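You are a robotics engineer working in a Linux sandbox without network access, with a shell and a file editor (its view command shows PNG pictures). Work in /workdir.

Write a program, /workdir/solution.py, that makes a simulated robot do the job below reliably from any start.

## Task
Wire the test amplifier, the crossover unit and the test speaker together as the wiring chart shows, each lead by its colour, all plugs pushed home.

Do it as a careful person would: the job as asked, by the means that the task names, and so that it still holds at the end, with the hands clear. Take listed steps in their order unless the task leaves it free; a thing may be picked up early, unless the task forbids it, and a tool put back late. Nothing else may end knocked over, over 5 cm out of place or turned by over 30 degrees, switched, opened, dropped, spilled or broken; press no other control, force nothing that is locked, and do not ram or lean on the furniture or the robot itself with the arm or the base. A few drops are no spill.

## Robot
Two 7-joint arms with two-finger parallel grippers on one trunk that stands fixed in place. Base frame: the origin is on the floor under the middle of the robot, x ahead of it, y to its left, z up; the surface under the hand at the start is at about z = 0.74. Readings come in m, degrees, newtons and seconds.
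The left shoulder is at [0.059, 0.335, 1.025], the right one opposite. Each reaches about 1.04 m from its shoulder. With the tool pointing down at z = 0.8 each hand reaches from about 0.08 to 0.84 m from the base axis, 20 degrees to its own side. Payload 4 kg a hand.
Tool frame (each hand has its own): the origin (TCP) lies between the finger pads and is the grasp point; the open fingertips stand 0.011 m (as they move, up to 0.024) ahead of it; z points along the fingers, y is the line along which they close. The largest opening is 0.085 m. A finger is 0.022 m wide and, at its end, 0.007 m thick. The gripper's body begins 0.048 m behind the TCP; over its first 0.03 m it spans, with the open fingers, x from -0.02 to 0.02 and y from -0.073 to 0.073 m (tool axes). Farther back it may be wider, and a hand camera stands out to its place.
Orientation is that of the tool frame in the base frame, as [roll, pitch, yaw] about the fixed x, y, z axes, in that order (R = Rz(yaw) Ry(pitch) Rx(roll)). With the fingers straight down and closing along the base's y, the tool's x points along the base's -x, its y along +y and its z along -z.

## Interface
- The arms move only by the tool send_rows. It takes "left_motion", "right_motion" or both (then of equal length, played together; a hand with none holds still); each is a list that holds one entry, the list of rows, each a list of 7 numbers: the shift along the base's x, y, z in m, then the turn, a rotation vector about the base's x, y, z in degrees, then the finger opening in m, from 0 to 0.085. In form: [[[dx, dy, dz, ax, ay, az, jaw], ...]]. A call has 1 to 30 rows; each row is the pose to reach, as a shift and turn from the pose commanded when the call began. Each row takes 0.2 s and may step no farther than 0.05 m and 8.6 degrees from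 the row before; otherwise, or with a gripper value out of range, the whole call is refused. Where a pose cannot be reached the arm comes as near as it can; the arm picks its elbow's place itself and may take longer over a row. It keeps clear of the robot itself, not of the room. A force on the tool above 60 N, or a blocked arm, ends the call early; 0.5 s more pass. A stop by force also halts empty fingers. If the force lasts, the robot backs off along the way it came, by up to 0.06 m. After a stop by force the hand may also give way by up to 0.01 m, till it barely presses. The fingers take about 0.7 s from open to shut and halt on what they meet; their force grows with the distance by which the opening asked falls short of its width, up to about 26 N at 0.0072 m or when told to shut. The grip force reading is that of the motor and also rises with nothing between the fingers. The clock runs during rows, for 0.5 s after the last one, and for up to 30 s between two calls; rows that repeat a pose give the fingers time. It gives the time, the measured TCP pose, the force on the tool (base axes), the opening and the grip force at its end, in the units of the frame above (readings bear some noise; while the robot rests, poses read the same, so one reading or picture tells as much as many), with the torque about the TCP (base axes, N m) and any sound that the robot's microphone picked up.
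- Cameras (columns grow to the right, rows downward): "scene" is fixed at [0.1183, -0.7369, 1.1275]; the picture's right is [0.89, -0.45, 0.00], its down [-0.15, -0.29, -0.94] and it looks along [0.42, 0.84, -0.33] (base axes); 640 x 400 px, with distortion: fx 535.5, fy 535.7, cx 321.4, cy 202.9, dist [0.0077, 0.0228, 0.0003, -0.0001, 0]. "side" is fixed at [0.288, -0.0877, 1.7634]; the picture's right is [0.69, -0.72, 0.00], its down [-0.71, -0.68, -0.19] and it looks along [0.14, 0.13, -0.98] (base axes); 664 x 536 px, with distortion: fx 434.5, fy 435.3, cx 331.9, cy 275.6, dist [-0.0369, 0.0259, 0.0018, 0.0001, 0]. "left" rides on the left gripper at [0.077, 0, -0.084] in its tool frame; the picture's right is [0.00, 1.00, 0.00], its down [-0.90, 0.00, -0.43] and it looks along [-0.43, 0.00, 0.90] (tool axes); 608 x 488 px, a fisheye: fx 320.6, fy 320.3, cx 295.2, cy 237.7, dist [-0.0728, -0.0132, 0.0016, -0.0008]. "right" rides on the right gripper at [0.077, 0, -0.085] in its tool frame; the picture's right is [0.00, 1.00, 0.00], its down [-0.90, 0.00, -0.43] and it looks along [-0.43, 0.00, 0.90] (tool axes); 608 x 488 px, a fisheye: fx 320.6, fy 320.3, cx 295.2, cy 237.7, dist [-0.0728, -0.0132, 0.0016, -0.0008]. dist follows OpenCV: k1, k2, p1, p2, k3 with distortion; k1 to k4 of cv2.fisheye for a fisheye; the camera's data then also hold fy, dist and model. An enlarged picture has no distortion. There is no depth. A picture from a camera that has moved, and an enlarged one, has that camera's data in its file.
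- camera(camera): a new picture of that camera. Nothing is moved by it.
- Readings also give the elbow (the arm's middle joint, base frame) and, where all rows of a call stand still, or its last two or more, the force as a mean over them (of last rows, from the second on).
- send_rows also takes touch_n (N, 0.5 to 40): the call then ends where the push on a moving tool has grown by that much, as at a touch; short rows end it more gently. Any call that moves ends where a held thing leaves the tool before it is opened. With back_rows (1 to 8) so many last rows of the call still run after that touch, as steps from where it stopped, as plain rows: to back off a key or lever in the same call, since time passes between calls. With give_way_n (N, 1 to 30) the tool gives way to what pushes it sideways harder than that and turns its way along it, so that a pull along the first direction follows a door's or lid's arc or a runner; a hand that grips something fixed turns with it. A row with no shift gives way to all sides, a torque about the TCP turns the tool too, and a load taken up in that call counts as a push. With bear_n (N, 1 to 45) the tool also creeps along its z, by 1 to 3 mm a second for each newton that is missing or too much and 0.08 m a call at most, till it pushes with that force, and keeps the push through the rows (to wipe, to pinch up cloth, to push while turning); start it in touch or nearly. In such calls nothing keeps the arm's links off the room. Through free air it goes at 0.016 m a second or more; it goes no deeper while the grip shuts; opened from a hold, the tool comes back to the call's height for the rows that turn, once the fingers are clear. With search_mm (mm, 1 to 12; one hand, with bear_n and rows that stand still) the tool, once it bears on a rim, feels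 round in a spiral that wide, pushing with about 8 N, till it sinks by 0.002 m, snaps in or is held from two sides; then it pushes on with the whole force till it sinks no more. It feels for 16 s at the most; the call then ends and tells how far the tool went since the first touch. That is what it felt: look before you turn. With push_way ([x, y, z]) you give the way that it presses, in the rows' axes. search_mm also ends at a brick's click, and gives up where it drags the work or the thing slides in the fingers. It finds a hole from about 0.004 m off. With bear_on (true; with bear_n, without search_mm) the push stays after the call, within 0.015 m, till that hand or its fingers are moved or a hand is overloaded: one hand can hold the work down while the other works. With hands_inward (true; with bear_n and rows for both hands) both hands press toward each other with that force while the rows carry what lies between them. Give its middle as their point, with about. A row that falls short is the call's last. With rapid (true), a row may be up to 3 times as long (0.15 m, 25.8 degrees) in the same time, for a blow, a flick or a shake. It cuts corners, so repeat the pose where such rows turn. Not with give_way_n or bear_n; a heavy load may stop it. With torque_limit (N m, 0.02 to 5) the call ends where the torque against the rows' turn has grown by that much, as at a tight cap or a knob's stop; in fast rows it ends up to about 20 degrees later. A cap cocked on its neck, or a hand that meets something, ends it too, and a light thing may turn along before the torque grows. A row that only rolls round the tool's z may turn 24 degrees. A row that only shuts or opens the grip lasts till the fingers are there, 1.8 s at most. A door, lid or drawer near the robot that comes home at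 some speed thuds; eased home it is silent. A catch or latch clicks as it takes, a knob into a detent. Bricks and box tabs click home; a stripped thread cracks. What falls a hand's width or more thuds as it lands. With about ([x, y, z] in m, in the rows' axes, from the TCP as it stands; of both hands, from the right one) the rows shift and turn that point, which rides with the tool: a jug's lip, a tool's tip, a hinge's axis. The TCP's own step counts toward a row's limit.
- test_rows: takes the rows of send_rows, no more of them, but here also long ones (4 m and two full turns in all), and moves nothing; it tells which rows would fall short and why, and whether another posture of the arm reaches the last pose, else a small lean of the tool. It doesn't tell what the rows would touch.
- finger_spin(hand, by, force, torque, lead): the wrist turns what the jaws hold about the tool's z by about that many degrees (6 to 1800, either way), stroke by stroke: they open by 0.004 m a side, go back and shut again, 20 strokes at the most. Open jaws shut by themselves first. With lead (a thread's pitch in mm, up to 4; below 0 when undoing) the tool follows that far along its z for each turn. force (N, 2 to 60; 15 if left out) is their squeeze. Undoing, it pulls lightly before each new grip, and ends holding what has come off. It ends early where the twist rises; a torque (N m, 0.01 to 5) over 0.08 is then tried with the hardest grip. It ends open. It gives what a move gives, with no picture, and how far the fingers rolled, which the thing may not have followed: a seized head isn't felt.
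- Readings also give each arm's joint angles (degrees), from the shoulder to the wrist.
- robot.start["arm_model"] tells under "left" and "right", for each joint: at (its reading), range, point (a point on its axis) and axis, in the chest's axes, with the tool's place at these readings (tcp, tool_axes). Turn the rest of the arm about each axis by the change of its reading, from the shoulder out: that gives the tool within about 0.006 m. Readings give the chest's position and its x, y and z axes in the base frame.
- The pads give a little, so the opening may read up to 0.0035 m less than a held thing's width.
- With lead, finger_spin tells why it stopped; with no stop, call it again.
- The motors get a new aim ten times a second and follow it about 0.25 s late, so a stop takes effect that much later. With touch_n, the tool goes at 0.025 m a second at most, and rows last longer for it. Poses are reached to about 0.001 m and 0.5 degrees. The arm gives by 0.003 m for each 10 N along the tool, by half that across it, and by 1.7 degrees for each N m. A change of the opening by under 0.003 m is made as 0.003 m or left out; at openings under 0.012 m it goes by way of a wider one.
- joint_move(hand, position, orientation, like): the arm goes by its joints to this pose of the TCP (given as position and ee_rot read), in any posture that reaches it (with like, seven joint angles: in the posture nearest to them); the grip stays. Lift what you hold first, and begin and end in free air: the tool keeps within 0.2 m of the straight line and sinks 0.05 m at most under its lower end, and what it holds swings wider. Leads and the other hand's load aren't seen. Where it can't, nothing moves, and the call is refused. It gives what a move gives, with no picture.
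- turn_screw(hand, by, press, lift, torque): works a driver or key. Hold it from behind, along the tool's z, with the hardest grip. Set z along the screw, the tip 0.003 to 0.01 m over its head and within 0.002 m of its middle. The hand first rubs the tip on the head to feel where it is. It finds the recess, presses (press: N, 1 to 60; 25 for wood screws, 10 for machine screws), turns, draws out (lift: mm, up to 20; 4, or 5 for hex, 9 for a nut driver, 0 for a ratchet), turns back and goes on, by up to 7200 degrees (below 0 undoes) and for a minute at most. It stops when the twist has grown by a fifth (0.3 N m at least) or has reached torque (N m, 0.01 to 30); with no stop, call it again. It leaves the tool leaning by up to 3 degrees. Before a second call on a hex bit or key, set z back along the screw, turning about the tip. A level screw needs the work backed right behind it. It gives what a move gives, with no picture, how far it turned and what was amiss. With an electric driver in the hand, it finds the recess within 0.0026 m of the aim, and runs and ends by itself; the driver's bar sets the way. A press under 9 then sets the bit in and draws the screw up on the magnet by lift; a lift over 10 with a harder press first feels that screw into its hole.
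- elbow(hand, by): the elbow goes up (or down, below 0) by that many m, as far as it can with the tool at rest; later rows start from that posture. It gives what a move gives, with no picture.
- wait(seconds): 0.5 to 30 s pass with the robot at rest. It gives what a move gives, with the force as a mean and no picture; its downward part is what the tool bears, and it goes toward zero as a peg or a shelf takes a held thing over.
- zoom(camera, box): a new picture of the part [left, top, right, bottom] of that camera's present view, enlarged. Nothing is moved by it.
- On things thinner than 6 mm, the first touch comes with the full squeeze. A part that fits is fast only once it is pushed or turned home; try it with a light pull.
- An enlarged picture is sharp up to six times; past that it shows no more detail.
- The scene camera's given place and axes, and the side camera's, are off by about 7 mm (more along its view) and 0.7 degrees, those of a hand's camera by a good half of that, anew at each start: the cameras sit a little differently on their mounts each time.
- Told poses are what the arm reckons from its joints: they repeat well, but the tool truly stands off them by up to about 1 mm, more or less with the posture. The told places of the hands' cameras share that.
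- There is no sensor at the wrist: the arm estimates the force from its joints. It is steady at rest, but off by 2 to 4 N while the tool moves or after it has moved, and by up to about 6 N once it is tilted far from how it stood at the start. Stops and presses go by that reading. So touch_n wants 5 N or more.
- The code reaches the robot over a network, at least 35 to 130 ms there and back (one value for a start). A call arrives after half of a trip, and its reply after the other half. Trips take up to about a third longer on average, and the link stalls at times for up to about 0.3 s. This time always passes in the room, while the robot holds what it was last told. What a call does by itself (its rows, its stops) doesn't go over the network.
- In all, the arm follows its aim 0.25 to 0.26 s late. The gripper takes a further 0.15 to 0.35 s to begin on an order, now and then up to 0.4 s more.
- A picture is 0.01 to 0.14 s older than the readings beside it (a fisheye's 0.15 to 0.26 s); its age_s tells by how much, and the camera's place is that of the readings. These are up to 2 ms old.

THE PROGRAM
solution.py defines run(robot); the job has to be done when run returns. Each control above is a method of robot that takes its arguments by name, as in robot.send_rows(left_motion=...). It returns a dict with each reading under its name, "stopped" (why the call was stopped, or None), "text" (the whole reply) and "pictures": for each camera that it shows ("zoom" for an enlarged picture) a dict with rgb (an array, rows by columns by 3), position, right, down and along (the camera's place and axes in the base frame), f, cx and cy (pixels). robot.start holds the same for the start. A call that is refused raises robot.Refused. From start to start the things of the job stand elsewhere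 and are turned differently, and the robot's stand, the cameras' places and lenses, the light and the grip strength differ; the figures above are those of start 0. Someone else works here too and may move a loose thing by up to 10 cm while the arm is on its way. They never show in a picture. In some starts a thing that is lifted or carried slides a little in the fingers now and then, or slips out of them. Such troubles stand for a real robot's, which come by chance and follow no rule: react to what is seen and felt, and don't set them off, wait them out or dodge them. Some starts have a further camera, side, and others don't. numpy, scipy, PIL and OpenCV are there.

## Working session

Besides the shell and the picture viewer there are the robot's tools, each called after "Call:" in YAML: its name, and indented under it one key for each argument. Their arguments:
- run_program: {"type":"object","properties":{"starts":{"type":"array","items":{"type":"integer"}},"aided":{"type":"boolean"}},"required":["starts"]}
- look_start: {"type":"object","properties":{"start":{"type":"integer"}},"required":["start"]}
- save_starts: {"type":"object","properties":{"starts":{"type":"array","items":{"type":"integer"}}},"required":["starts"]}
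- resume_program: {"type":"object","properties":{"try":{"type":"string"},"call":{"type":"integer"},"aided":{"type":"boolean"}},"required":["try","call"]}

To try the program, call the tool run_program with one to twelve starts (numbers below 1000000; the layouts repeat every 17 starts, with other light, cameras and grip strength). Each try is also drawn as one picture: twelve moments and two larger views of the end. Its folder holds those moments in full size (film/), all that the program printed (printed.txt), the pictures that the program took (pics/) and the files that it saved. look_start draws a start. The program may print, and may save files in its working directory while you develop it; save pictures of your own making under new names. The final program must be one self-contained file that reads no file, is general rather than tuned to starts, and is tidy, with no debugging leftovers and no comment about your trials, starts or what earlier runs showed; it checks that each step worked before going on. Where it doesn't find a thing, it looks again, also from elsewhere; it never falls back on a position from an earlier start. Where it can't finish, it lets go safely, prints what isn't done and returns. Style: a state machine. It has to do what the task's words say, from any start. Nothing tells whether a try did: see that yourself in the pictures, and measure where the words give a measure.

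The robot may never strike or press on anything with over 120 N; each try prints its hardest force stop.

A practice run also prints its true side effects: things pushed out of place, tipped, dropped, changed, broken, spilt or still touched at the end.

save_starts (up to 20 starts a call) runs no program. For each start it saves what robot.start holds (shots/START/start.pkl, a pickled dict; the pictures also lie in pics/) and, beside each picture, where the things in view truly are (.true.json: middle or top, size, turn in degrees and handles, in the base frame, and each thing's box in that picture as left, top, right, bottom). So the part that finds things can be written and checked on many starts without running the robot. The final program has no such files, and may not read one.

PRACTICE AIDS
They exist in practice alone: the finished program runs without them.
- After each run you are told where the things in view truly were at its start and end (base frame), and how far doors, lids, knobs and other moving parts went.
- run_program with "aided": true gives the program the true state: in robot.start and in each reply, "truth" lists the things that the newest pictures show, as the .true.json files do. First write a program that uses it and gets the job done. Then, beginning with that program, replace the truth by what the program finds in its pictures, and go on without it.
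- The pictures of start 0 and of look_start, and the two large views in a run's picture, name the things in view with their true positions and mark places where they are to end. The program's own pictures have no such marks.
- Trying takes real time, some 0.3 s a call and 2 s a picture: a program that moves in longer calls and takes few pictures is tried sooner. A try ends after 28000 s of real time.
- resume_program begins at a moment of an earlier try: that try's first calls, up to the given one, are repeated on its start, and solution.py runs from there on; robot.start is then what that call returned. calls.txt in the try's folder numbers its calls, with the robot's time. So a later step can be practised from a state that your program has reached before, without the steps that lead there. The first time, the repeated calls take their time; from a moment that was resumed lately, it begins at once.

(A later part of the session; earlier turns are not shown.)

View /workdir/view/a.png

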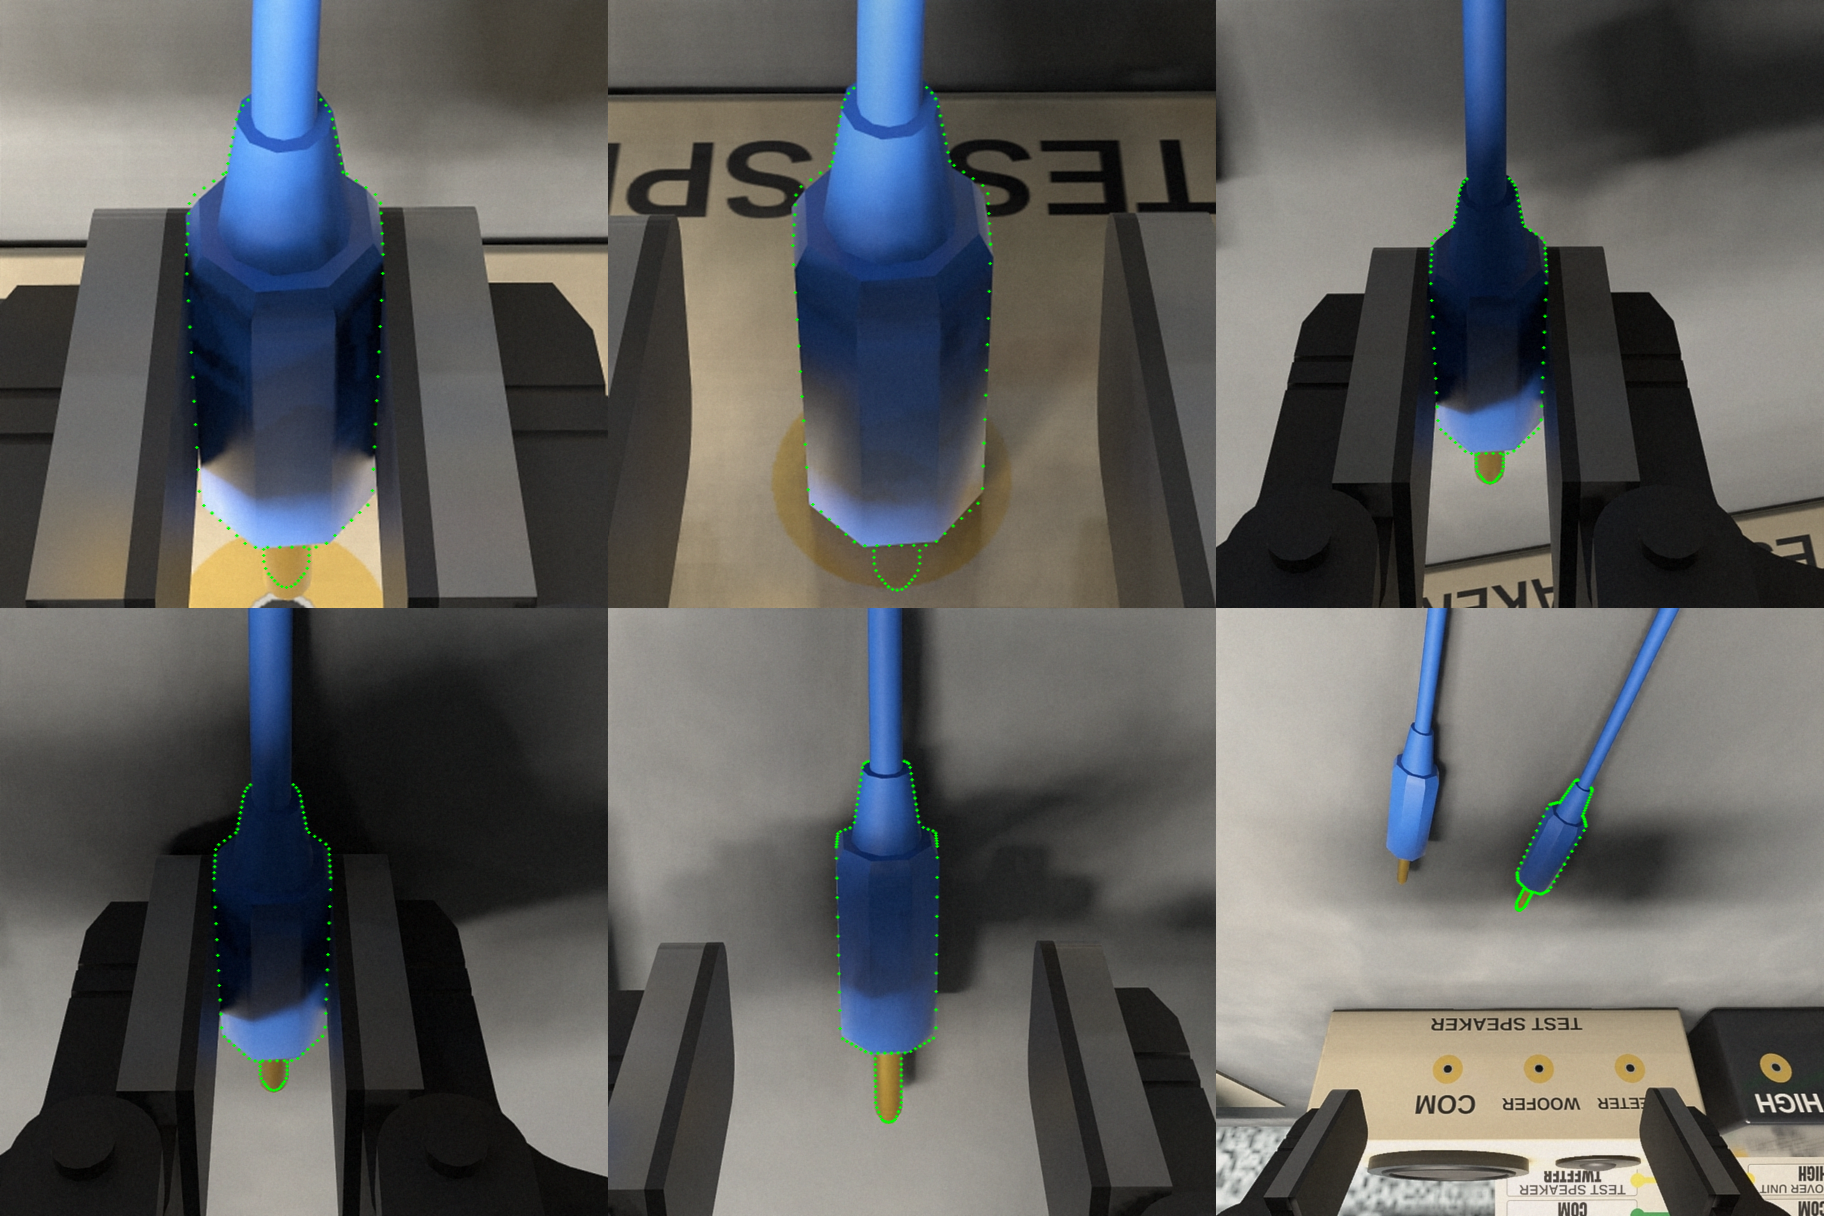

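```bash
cd /workdir; ls; wc -l src/*; cat build.sh; cat src/p1_base.py
```

```text
ba0.py
build.sh
cam.py
dv.py
ex1.py
ex2.py
ex3.py
ex4.py
lib0.py
mont.py
pics
runs
shots
sol.py
solution.py
src
start0
tr.py
view
  153 src/p1_base.py
  159 src/p2_sock.py
  216 src/p3_plug.py
   46 src/p4_hand.py
  574 total
#!/bin/bash
cd /workdir; cat src/p[0-9]*.py > sol.py
"""Wire the test amplifier, the crossover unit and the test speaker as the wiring chart shows.

The hand cameras find the units and the plugs. Each plug is picked from the bench, measured in the
fingers, aimed at its socket and pushed until it snaps home. Lengths are in metres, angles in degrees.
"""
from dataclasses import dataclass, field

import cv2
import numpy as np
from scipy import ndimage
from scipy.optimize import least_squares
from scipy.spatial import cKDTree
from scipy.spatial.transform import Rotation

# ---------------------------------------------------------------------------------------------------
# The equipment
# ---------------------------------------------------------------------------------------------------

CHART = {
    "red": (("amplifier", "PLUS"), ("crossover", "IN+")),
    "black": (("amplifier", "MINUS"), ("crossover", "IN-")),
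    "blue": (("crossover", "LOW"), ("speaker", "WOOFER")),
    "green": (("crossover", "COM"), ("speaker", "COM")),
    "yellow": (("crossover", "HIGH"), ("speaker", "TWEETER")),
}

# Front panels: width, height, and how far each socket lies to the left of the panel's middle.
PANELS = {
    "crossover": (0.26, 0.076, {"IN+": 0.104, "IN-": 0.056, "LOW": -0.004, "COM": -0.052, "HIGH": -0.100}),
    "speaker": (0.23, 0.094, {"TWEETER": 0.075, "WOOFER": 0.020, "COM": -0.035}),
    "amplifier": (0.16, 0.076, {"PLUS": 0.014, "MINUS": -0.040}),
}
UNIT_DEPTH = 0.15
BENCH_Z = 0.74
SOCKET_Z = BENCH_Z + 0.042
RING_RADIUS, HOLE_RADIUS = 0.009, 0.0024

# A plug, along its axis from the middle of its grip towards the pin.
PLUG_RADIUS, PIN_RADIUS, CORD_RADIUS = 0.007, 0.002, 0.0023
PLUG_TAIL, PLUG_REAR, PLUG_FRONT, PLUG_TIP = -0.026, -0.015, 0.015, 0.031

UP = np.array([0.0, 0.0, 1.0])


def unit(v):
    return v / np.linalg.norm(v, axis=-1, keepdims=True)


def heading(yaw, pitch=0.0):
    yaw, pitch = np.radians([yaw, pitch])
    return np.array([np.cos(yaw) * np.cos(pitch), np.sin(yaw) * np.cos(pitch), np.sin(pitch)])


def yaw_of(v):
    return float(np.degrees(np.arctan2(v[1], v[0])))


def pitch_of(v):
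    return float(np.degrees(np.arctan2(v[2], np.hypot(v[0], v[1]))))


def wrap(angle):
    return (angle + 180.0) % 360.0 - 180.0


def turn(rotvec):
    return Rotation.from_rotvec(rotvec, degrees=True).as_matrix()


def tool_axes(tilt, yaw):
    """Fingers down, leaning forward by `tilt` towards `yaw`; the hand's camera is behind them."""
    return turn([0, 0, yaw]) @ turn([0, -tilt, 0]) @ np.diag([-1.0, 1.0, -1.0])


# ---------------------------------------------------------------------------------------------------
# Pictures
# ---------------------------------------------------------------------------------------------------

class View:
    """A picture with its camera model; `mount` corrects the camera's told place on the hand."""

    def __init__(self, picture, mount=np.zeros(6)):
        self.picture = picture
        self.rgb = picture["rgb"]
        u, _, vt = np.linalg.svd(np.array([picture["right"], picture["down"], picture["along"]], float).T)
        self.origin = np.array(picture["position"], float) + u @ vt @ mount[:3]
        self.axes = u @ vt @ turn(mount[3:])
        self.focal = np.array([picture["f"], picture.get("fy", picture["f"])], float)
        self.centre = np.array([picture["cx"], picture["cy"]], float)
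        self.fisheye = picture["dist"] if picture.get("model") == "fisheye" else None

    def _stretch(self, angle):
        k, a2 = self.fisheye, angle * angle
        return 1 + a2 * (k[0] + a2 * (k[1] + a2 * (k[2] + a2 * k[3])))

    def project(self, points):
        q = (np.asarray(points) - self.origin) @ self.axes
        if self.fisheye is None:
            return q[..., :2] / np.maximum(q[..., 2:], 1e-4) * self.focal + self.centre
        r = np.hypot(q[..., 0], q[..., 1]) + 1e-12
        angle = np.minimum(np.arctan2(r, q[..., 2]), 1.45)
        return q[..., :2] * (angle * self._stretch(angle) / r)[..., None] * self.focal + self.centre

    def ray(self, pixels):
        xy = (np.asarray(pixels, float) - self.centre) / self.focal
        if self.fisheye is not None:
            r = np.linalg.norm(xy, axis=-1, keepdims=True) + 1e-12
            angle = r
            for _ in range(12):
                angle = r / self._stretch(angle)
            xy = xy * np.tan(angle) / r
        return unit(np.concatenate([xy, np.ones_like(xy[..., :1])], -1)) @ self.axes.T

    def on_plane(self, pixels, point, normal):
        ray = self.ray(pixels)
        return self.origin + ray * (((point - self.origin) @ normal) / (ray @ normal))[..., None]

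    def shows(self, points, margin=4):
        uv = self.project(points)
        size = np.array(self.rgb.shape[1::-1])
        inside = np.all((uv > margin) & (uv < size - 1 - margin), axis=-1)
        if self.fisheye is not None:
            inside &= np.linalg.norm(uv - self.centre, axis=-1) < 0.49 * size[0] - margin
        return inside

    def sample(self, image, points):
        return sample(image, self.project(points))


def sample(image, pixels):
    uv = pixels.astype(np.float32)
    return cv2.remap(image, uv[..., 0], uv[..., 1], cv2.INTER_LINEAR, borderMode=cv2.BORDER_REPLICATE)


def log_colours(rgb):
    return np.log(rgb.astype(np.float32) + 12.0)


def goldness(logs):
    return (logs[..., 0] + logs[..., 1]) / 2 - logs[..., 2]


def peak_offset(a, b, c):
    """Where the parabola through three neighbouring samples peaks, from the middle one."""
    bend = a - 2 * b + c
    return np.clip(0.5 * (a - c) / np.where(bend < -1e-9, bend, -np.inf), -0.5, 0.5)


def strongest(score):
    """Row and column of the largest value, to a fraction of a cell."""
    r, c = np.array(np.unravel_index(np.argmax(score[1:-1, 1:-1]), np.array(score.shape) - 2)) + 1
    return r + peak_offset(*score[r - 1:r + 2, c]), c + peak_offset(*score[r, c - 1:c + 2])
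```

```bash
cd /workdir; cat src/p2_sock.py
```

```text
# ---------------------------------------------------------------------------------------------------
# Units and their sockets
# ---------------------------------------------------------------------------------------------------

@dataclass
class Unit:
    name: str
    middle: np.ndarray      # of the front panel, at the sockets' height
    yaw: float              # the way in which plugs go in

    @property
    def inward(self):
        return heading(self.yaw)

    @property
    def left(self):
        return heading(self.yaw + 90)

    def socket(self, label):
        return self.middle + self.left * PANELS[self.name][2][label]

    def distance(self, points):
        """From the unit's box; below zero inside it."""
        width, height, _ = PANELS[self.name]
        d = np.asarray(points) - self.middle
        out = np.stack([np.abs(d @ self.inward - UNIT_DEPTH / 2) - UNIT_DEPTH / 2,
                        np.abs(d @ self.left) - width / 2,
                        d[..., 2] + SOCKET_Z - BENCH_Z - height], -1)
        return np.linalg.norm(np.maximum(out, 0), axis=-1) + np.minimum(out.max(-1), 0)


def ring_kernel(inner, outer, cell, half, sector=None):
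    y, x = np.mgrid[-half:half + 1, -half:half + 1] * cell
    r = np.hypot(x, y)
    kernel = np.clip((outer - r) / cell + 0.5, 0, 1) * np.clip((r - inner) / cell + 0.5 + (inner == 0), 0, 1)
    if sector is not None:
        kernel *= np.cos(np.arctan2(y, x) - np.radians(sector)) > 0.7
    return (kernel / kernel.sum()).astype(np.float32)


def ring_score(logs, cell, sectors=(0, 90, 180, 270)):
    """Above 1 where an upright picture of a panel shows a gold ring round a dark hole."""
    half = int(0.013 / cell)
    gold, light = goldness(logs), logs[..., 0]
    hole = cv2.filter2D(light, -1, ring_kernel(0, 0.0015, cell, half))
    score = np.full(gold.shape, np.inf, np.float32)
    for sector in sectors:
        ring = ring_kernel(0.0042, 0.0078, cell, half, sector)
        rim = cv2.filter2D(gold, -1, ring - ring_kernel(0.0102, 0.0128, cell, half, sector))
        score = np.minimum(score, np.minimum(rim / 0.08, (cv2.filter2D(light, -1, ring) - hole) / 0.12))
    return score


def panel_points(middle, left, half_width, half_height, cell):
    across = np.arange(-round(half_width / cell), round(half_width / cell) + 1) * cell
    down = np.arange(-round(half_height / cell), round(half_height / cell) + 1) * cell
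    return middle - across[None, :, None] * left - down[:, None, None] * UP


def hole_centre(view, guess, left, reach):
    """The middle of the dark hole within `reach` of `guess`, on the panel through it, and its contrast."""
    cell, half = 0.0002, 22
    light = view.sample(view.rgb, panel_points(guess, left, reach + half * cell, reach + half * cell, cell))
    kernel = ring_kernel(HOLE_RADIUS, 0.0042, cell, half) - ring_kernel(0, HOLE_RADIUS, cell, half)
    light = light[..., :2].mean(-1, dtype=np.float32)
    score = cv2.filter2D(light, -1, kernel)[half:-half, half:-half]
    row, col = strongest(score)
    middle = (score.shape[0] - 1) / 2
    around = light[half + int(row) - 16:half + int(row) + 17, half + int(col) - 16:half + int(col) + 17]
    point = guess - (col - middle) * cell * left - (row - middle) * cell * UP
    return point, float(score.max() / (np.percentile(around, 80) + 5))


def find_rings(view):
    """Pixels of the empty sockets in a picture, from a sweep of upright planes over the bench."""
    logs, cell, left = log_colours(view.rgb), 0.001, np.array([0.0, 1.0, 0.0])
    found = []
    for ahead in np.geomspace(0.08, 0.62, 42):
        points = panel_points(np.array([view.origin[0] + ahead, view.origin[1], SOCKET_Z]), left,
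                              min(1.3 * np.hypot(ahead, view.origin[2] - SOCKET_Z), 0.5), 0.024, cell)
        score = ring_score(view.sample(logs, points), cell)
        peaks = (score > 1) & (score == ndimage.maximum_filter(score, 9)) & view.shows(points, 8)
        peaks[:13] = peaks[-13:] = False
        found += [(score[r, c], points[r, c]) for r, c in zip(*np.nonzero(peaks))]
    pixels = []
    for _, point in sorted(found, key=lambda f: -f[0]):
        pixel = view.project(hole_centre(view, point, left, 0.002)[0])
        if all(np.linalg.norm(pixel - p) > 4 for p in pixels):
            pixels.append(pixel)
    return np.array(pixels).reshape(-1, 2)


def match_units(points, tolerance=0.009):
    """Units whose rows of sockets fit these points; the longest row is placed first."""
    units, free = {}, np.asarray(points)[:, :2]
    for name, (width, _, offsets) in PANELS.items():
        offsets = np.array(list(offsets.values()))
        best = None
        for i, j in np.argwhere(free[:, None, 1] > free[None, :, 1] + 0.03):
            span = free[i] - free[j]
            left = unit(span)
            if left[1] < 0.8:
                continue
            for a, b in np.argwhere(np.abs(offsets[:, None] - offsets - np.linalg.norm(span)) < tolerance):
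                middle = (free[i] + free[j] - (offsets[a] + offsets[b]) * left) / 2
                guess = Unit(name, np.append(middle, SOCKET_Z), yaw_of(left) - 90)
                if any(abs((guess.middle - u.middle) @ u.left) < (width + PANELS[u.name][0]) / 2 - 0.02
                       and abs((guess.middle - u.middle) @ u.inward) < UNIT_DEPTH for u in units.values()):
                    continue
                gaps = np.linalg.norm(middle + offsets[:, None, None] * left - free, axis=-1)
                seen = (gaps.min(1) < tolerance).sum()
                apart = min([np.linalg.norm(guess.middle - u.middle) for u in units.values()], default=0)
                score = seen + np.clip(1 - gaps / tolerance, 0, 1).sum() * 0.2 - 2 * apart
                if seen >= min(len(offsets), 4) and (best is None or score > best[0]):
                    best = score, guess, gaps.min(0) > 2 * tolerance
        if best:
            units[name], free = best[1], free[best[2]]
    return units


def label_rings(view, pixels, units, tolerance):
    """Which socket each ring of a picture is."""
    names = [(u.name, label) for u in units.values() for label in PANELS[u.name][2]]
    if not len(pixels):
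        return []
    sockets = np.array([units[name].socket(label) for name, label in names])
    gaps = np.linalg.norm(view.on_plane(pixels, SOCKET_Z * UP, UP)[:, None] - sockets, axis=-1)
    return [(names[k], pixels[gaps[:, k].argmin()]) for k in range(len(names)) if gaps[:, k].min() < tolerance]


def adjust(units, sightings, mounts):
    """Refine the units' places and the cameras' mounts together.

    `sightings` holds (hand, picture, labelled rings). Returns the units, the mounts and the typical miss in pixels.
    """
    hands, names = list(mounts), list(units)
    spread = np.array([0.004] * 3 + [0.4] * 3)

    def unpack(x):
        new_mounts = {h: x[6 * i:6 * i + 6] * spread for i, h in enumerate(hands)}
        shifts = x[6 * len(hands):].reshape(-1, 4)
        return {n: Unit(n, units[n].middle + 0.001 * s[:3], units[n].yaw + s[3])
                for n, s in zip(names, shifts)}, new_mounts

    def misses(x):
        new_units, new_mounts = unpack(x)
        return np.concatenate([
            (View(picture, new_mounts[hand]).project([new_units[n].socket(label) for (n, label), _ in rings])
             - [pixel for _, pixel in rings]).ravel() for hand, picture, rings in sightings if rings])

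    def residuals(x):
        heights = [(u.middle[2] - SOCKET_Z) / 0.0007 for u in unpack(x)[0].values()]
        return np.concatenate([misses(x), 0.5 * x[:6 * len(hands)], 0.5 * np.array(heights)])

    x = np.concatenate([mounts[h] / spread for h in hands] + [np.zeros(4 * len(names))])
    for loss in ("soft_l1", "cauchy"):
        x = least_squares(residuals, x, loss=loss, f_scale=0.8).x
    return *unpack(x), float(np.median(np.abs(misses(x))))
```

```bash
cd /workdir; cat src/p3_plug.py; cat src/p4_hand.py; cat dv.py tr.py mont.py
```

```text
# ---------------------------------------------------------------------------------------------------
# Plugs and cords
# ---------------------------------------------------------------------------------------------------

# Each colour's difference from grey, as (log red - log green, goldness).
TINTS = {"red": (1.1, 0.68), "green": (-0.68, 0.15), "blue": (-0.48, -0.75), "yellow": (0.08, 0.8)}


@dataclass
class Plug:
    colour: str
    centre: np.ndarray
    axes: np.ndarray        # columns: towards the pin, to its left, up
    quality: float = 0.0

    @property
    def along(self):
        return self.axes[:, 0]

    @property
    def yaw(self):
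        return yaw_of(self.along)

    @property
    def tip(self):
        return self.centre + PLUG_TIP * self.along

    def points(self, local):
        return self.centre + np.asarray(local) @ self.axes.T

    def nudged(self, step):
        """Shifted along its own axes by step[:3], turned left by step[3] and nose up by step[4]."""
        return Plug(self.colour, self.points(step[:3]), self.axes @ turn([0, -step[4], step[3]]), self.quality)

    def carried(self, position, axes):
        return Plug(self.colour, position + axes @ self.centre, axes @ self.axes, self.quality)

    def relative_to(self, position, axes):
        return self.carried(-axes.T @ position, axes.T)


def level_plug(colour, centre, yaw):
    return Plug(colour, np.asarray(centre, float), turn([0, 0, yaw]))


def turned_part(stations, corners):
    angles = (np.arange(corners) + 0.5) * 2 * np.pi / corners
    return np.array([[s, r * np.cos(a), r * np.sin(a)] for s, r in stations for a in angles])


PLUG_PARTS = {
    "grip": turned_part([(PLUG_REAR, 0.00758), (PLUG_FRONT, 0.00758)], 8),
    "sleeve": turned_part([(PLUG_TAIL, 0.0033), (PLUG_REAR, 0.0050)], 16),
    "pin": turned_part([(PLUG_FRONT, PIN_RADIUS), (PLUG_TIP - 0.0025, PIN_RADIUS), (PLUG_TIP, 0.0011)], 16),
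    "cord": turned_part([(PLUG_TAIL - 0.012, CORD_RADIUS), (PLUG_TAIL, CORD_RADIUS)], 16),
}


def outline(view, plug):
    """Points round the plug's silhouette, in its own frame, with their outward directions in the picture.

    Their kinds are 0 on the moulding, 1 on the pin and 2 where the moulding borders on the pin.
    """
    hulls = {}
    for name, part in PLUG_PARTS.items():
        pixels = view.project(plug.points(part)).astype(np.float32)
        order = cv2.convexHull(pixels, returnPoints=False)[:, 0]
        hulls[name] = part[order], pixels[order]
    points, normals, kinds = [], [], []
    for name in ("grip", "sleeve", "pin"):
        corners, pixels = hulls[name]
        for a, b, pa, pb in zip(corners, np.roll(corners, -1, 0), pixels, np.roll(pixels, -1, 0)):
            normal = unit(np.array([pb[1] - pa[1], pa[0] - pb[0]]) + 1e-9)
            normal *= np.sign(normal @ (pa - pixels.mean(0)))
            count = int(np.ceil(np.linalg.norm(b - a) / (0.003 if abs(b[0] - a[0]) > 0.02 else 0.001)))
            for t in (np.arange(count) + 0.5) / count:
                pixel = tuple(float(v) for v in pa + t * (pb - pa))
                over = [n for n in hulls if n != name and cv2.pointPolygonTest(hulls[n][1], pixel, False) >= 0]
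                if not over or (name == "grip" and over == ["pin"]):
                    points.append(a + t * (b - a))
                    normals.append(normal)
                    kinds.append(2 if over else int(name == "pin"))
    return np.array(points), np.array(normals), np.array(kinds)


def edge_channels(view, colour):
    """One channel for each kind of outline point, which is higher inside the outline than outside."""
    logs = cv2.GaussianBlur(log_colours(view.rgb), (0, 0), 0.8)
    gold = goldness(logs)
    if colour == "black":
        body = -0.8 * logs.mean(-1)
    else:
        red, yellow = np.array(TINTS[colour]) / np.dot(TINTS[colour], TINTS[colour])
        body = float(red) * (logs[..., 0] - logs[..., 1]) + float(yellow) * gold
    return np.dstack([body, 1.6 * gold, logs.mean(-1) if colour == "yellow" else -1.6 * gold])


def edge_steps(view, channels, plug, reach):
    """The outline, and for each of its points the step in the picture at offsets out to `reach`."""
    local, normals, kinds = outline(view, plug)
    per_metre = view.focal[0] / np.linalg.norm(plug.centre - view.origin)
    cell = max(0.5, 0.0001 * per_metre)
    width = int(round(max(1.5, 0.0005 * per_metre) / cell))
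    count = int(np.ceil(reach * per_metre / cell))
    offsets = np.arange(-count - width, count + width + 1) * cell
    pixels = view.project(plug.points(local))
    profile = sample(channels, pixels[:, None] + offsets[:, None] * normals[:, None])[np.arange(len(kinds)), :, kinds]
    steps = ndimage.correlate1d(profile, np.r_[np.ones(width), 0, -np.ones(width)] / width, axis=1)
    return local, normals, kinds, offsets[width:-width], steps[:, width:-width], per_metre


def fit_plug(view, channels, guess, spread, start=None, reaches=(0.003, 0.002, 0.001, 0.001)):
    """Lay the plug's outline on the picture's edges; `spread` is how far it may be from `guess` (see nudged)."""
    spread = np.asarray(spread, float)
    x = np.zeros(5) if start is None else np.asarray(start) / spread
    for reach in reaches:
        plug = guess.nudged(x * spread)
        local, normals, kinds, offsets, steps, per_metre = edge_steps(view, channels, plug, reach)
        nearness = np.exp(-0.5 * (offsets / (reach * per_metre)) ** 2)
        rows, best = np.arange(len(steps)), np.argmax((steps * nearness)[:, 1:-1], axis=1) + 1
        shift = offsets[best] + (offsets[1] - offsets[0]) * peak_offset(*(steps[rows, best + k] for k in (-1, 0, 1)))
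        edges = view.project(plug.points(local)) + shift[:, None] * normals
        strength = np.clip(steps[rows, best] / 0.3, 0, 1) * view.shows(plug.points(local))
        noise = max(0.7, 0.00012 * per_metre, 0.15 * reach * per_metre)

        def misses(x):
            return np.sum((view.project(guess.nudged(x * spread).points(local)) - edges) * normals, axis=1)

        def residuals(x):
            miss = misses(x) / noise
            return np.concatenate([0.5 * strength * np.sign(miss) * np.sqrt(2 * np.log1p(miss ** 2 / 2)), x])

        x = least_squares(residuals, x, method="lm", xtol=1e-3).x
    plug = guess.nudged(x * spread)
    agree = np.minimum(2 * strength, 1) * (np.abs(misses(x)) < max(1.3, 0.0005 * per_metre))
    plug.quality = float(0.6 * agree[kinds == 0].mean() + 0.4 * agree[kinds > 0].mean())
    return plug


class BenchMap:
    """A picture laid flat on the bench, sorted into the leads' colours."""
    cell = 0.001

    def __init__(self, view, middle, half, hidden):
        self.view = view
        self.corner = np.array([middle[0] - half[0], middle[1] - half[1]])
        x, y = np.meshgrid(*(c + np.arange(0, 2 * h, self.cell) for c, h in zip(self.corner, half)))
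        self.grid = np.dstack([x, y, np.full_like(x, BENCH_Z + PLUG_RADIUS)])
        self.seen = view.shows(self.grid) & (view.sample(hidden, self.grid) == 0)
        logs = view.sample(cv2.GaussianBlur(log_colours(view.rgb), (0, 0), 0.6), self.grid)
        tint = np.dstack([logs[..., 0] - logs[..., 1], goldness(logs)])
        grey = self.seen & (np.linalg.norm(tint, axis=-1) < 0.25)
        if grey.any():
            tint -= np.median(tint[grey], axis=0)
        self.colours = {}
        for colour, (red, yellow) in TINTS.items():
            like = tint[..., 0] * red + tint[..., 1] * yellow - 1.4 * np.abs(tint[..., 0] * yellow - tint[..., 1] * red)
            self.colours[colour] = np.clip((like / (red ** 2 + yellow ** 2) - 0.15) / 0.25, 0, 1) * self.seen
        light = logs.mean(-1)
        around = cv2.morphologyEx(light, cv2.MORPH_CLOSE, cv2.getStructuringElement(cv2.MORPH_ELLIPSE, (35, 35)))
        plain = np.clip((0.4 - np.linalg.norm(tint, axis=-1)) / 0.15, 0, 1)
        self.colours["black"] = np.clip((around - light - 0.3) / 0.3, 0, 1) * plain * self.seen
        self.gold = np.clip((tint[..., 1] - np.abs(tint[..., 0] - 0.1) - 0.05) / 0.2, 0, 1) * self.seen

    def at(self, layer, points):
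        return sample(np.asarray(layer, np.float32), (points[..., :2] - self.corner) / self.cell)

    def plug_guesses(self, colour):
        """Places and headings where a thick stretch of this colour ends in a pin, the best first."""
        layer = self.colours[colour]
        thick = cv2.filter2D(layer, -1, ring_kernel(0, 0.0055, self.cell, 6)) > 0.6
        thick[::2, 1::2] = thick[1::2, ::2] = False
        centres = self.grid[thick][:12000]
        if not len(centres):
            return []
        yaws = np.arange(-180, 180, 6.0)
        ahead = np.array([heading(yaw) for yaw in yaws])
        left = np.cross(UP, ahead)

        def mean(layer, along, across):
            return np.mean([self.at(layer, centres[:, None] + 0.001 * (s * ahead + t * left))
                            for s in along for t in across], axis=0)

        sides = [mean(layer, (-10, 0, 10), (side,)) for side in (-11.5, 11.5)]
        score = (mean(layer, (-13, -6, 0, 6, 13), (-4.5, 0, 4.5)) - 0.5 * np.minimum(*sides) - 0.1 * np.maximum(*sides)
                 - 0.4 * mean(layer, (20, 24), (-5, 5)) - 0.2 * mean(layer, (-24,), (-7, 7))
                 + 0.3 * mean(layer, (-19, -24, -30), (0,)) + 0.3 * mean(self.gold, (21, 24, 27), (0,))
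                 - 0.2 * mean(layer, (37, 42), (0,)))
        guesses = []
        for k in np.argsort(-score.max(1)):
            if score[k].max() < 0.85 or len(guesses) == 5:
                break
            if all(np.linalg.norm(centres[k] - g.centre) > 0.011 for g in guesses):
                guesses.append(level_plug(colour, centres[k], yaws[score[k].argmax()]))
        return guesses

    def plugs(self, colour):
        guesses = self.plug_guesses(colour)
        channels = edge_channels(self.view, colour) if guesses else None
        return distinct([fit_plug(self.view, channels, g, [0.004, 0.004, 0.001, 8, 2]) for g in guesses])


def distinct(plugs, least=0.45):
    """The well-seen plugs, the best first, without those that overlap a better one."""
    kept = []
    for plug in sorted(plugs, key=lambda p: -p.quality):
        if plug.quality > least and not any(overlap(plug, other) for other in kept):
            kept.append(plug)
    return kept


def overlap(a, b):
    along, across, _ = np.abs(a.axes.T @ (b.centre - a.centre))
    return a.colour == b.colour and along < 0.028 and across < 0.011


# ---------------------------------------------------------------------------------------------------
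# The hands
# ---------------------------------------------------------------------------------------------------

TILT = 15.0             # keeps the knuckles off the panels
FINGER_TIP = 0.0243     # ahead of the tool point, with the fingers nearly shut
OPEN = 0.085


def block(x, y, z):
    return np.array([[a, b, c] for a in x for b in y for c in z])


def hand_blocks(opening):
    """The hand as convex blocks in its tool frame."""
    tip, gap = FINGER_TIP - 0.013 * (opening / OPEN) ** 3, opening / 2
    blocks = []
    for side in (-1, 1):
        flip = np.array([1, side, 1])
        blocks.append(flip * block((-0.0112, 0.0112), (gap, gap + 0.0075), (tip - 0.038, tip)))
        blocks.append(flip * np.vstack([block((-0.008, 0.008), (gap, gap + 0.013), (tip - 0.012,)),
                                        block((-0.0135, 0.0135), (gap, gap + 0.016), (tip - 0.038,))]))
        blocks.append(flip * np.vstack([block((-0.0135, 0.0135), (gap, gap + 0.016), (tip - 0.036,)),
                                        block((-0.0195, 0.0195), (gap, gap + 0.036), (tip - 0.05,)),
                                        block((-0.0195, 0.0195), (0.0, 0.064 + 0.1 * opening), (-0.062, -0.085))]))
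    blocks.append(block((-0.02, 0.02), (-0.04, 0.04), (-0.048, -0.08)))
    blocks.append(block((-0.04, 0.04), (-0.045, 0.045), (-0.075, -0.14)))
    return blocks


CAMERA_BLOCK = block((0.058, 0.104), (-0.02, 0.02), (-0.074, -0.12))


def hidden_mask(view, blocks, margin=2):
    """The pixels that these convex blocks cover."""
    mask = np.zeros(view.rgb.shape[:2], np.uint8)
    shares = np.linspace(0, 1, 7)[:, None, None]
    for corners in blocks:
        i, j = np.triu_indices(len(corners), 1)
        points = (corners[i] + shares * (corners[j] - corners[i])).reshape(-1, 3)
        points = points[(points - view.origin) @ view.axes[:, 2] > 0.004]
        if len(points) > 2:
            cv2.fillConvexPoly(mask, cv2.convexHull(np.clip(view.project(points), -9999, 9999).astype(np.int32)), 255)
    return cv2.dilate(mask, np.ones((2 * margin + 1,) * 2, np.uint8))
import json, glob, cv2, numpy as np, pickle, time
from mont import mont
def pic(png):
    p=json.load(open(png[:-4]+'.json'));p['rgb']=cv2.imread(png)[...,::-1].copy();return p
def draw(im,v,plug,col=(0,255,0),r=0):
    import sol
    l,n,k=sol.outline(v,plug)
    for p in v.project(plug.points(l)): cv2.circle(im,tuple(np.round(p*16).astype(int)),r*16,col,-1,cv2.LINE_AA,4)
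import json,glob,pickle,numpy as np
def truth(s):
    T={}
    for f in glob.glob(f'shots/{s}/pics/*.true.json'):
        for t in json.load(open(f))['things']:
            T[(t['name'],tuple(t['centre']))]=t
    return list(T.values())
if __name__=='__main__':
  for s in range(17):
    d=pickle.load(open(f'shots/{s}/start.pkl','rb'))
    print('==',s,d['left_position'],d['right_position'],d['chest position'],d['left_ee_rot'],list(d['pictures']), d['pictures']['left']['rgb'].shape, d['pictures']['left']['f'], d['pictures']['left']['model'])
    T=truth(s)
    for t in sorted(T,key=lambda t:t['name']):
        if 'lead' in t['name'] or 'plug' in t['name']: continue
        print('  ',t['name'],t['centre'],t.get('size'),t.get('yaw'))
    print('   ',' '.join('%s(%.3f,%.3f,%.3f,%d)'%(t['name'][:3],*t['centre'],t['yaw']+90) for t in sorted(T,key=lambda t:-t['centre'][1]) if 'plug' in t['name']))
import sys, cv2, numpy as np
def mont(ims, cols, out, scale=1):
    h=max(i.shape[0] for i in ims); w=max(i.shape[1] for i in ims)
    rows=(len(ims)+cols-1)//cols
    M=np.zeros((rows*h,cols*w,3),np.uint8)
    for k,i in enumerate(ims):
        if i.ndim==2: i=cv2.cvtColor(i,cv2.COLOR_GRAY2BGR)
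        r,c=divmod(k,cols); M[r*h:r*h+i.shape[0],c*w:c*w+i.shape[1]]=i
    if scale!=1: M=cv2.resize(M,None,fx=scale,fy=scale,interpolation=cv2.INTER_AREA if scale<1 else cv2.INTER_CUBIC)
    cv2.imwrite(out,M)
if __name__=='__main__':
    out=sys.argv[1]; cols=int(sys.argv[2]); sc=float(sys.argv[3])
    ims=[]
    for f in sys.argv[4:]:
        i=cv2.imread(f); cv2.putText(i,f[-34:],(5,15),0,0.5,(0,255,255),1); ims.append(i)
    mont(ims,cols,out,sc)
```

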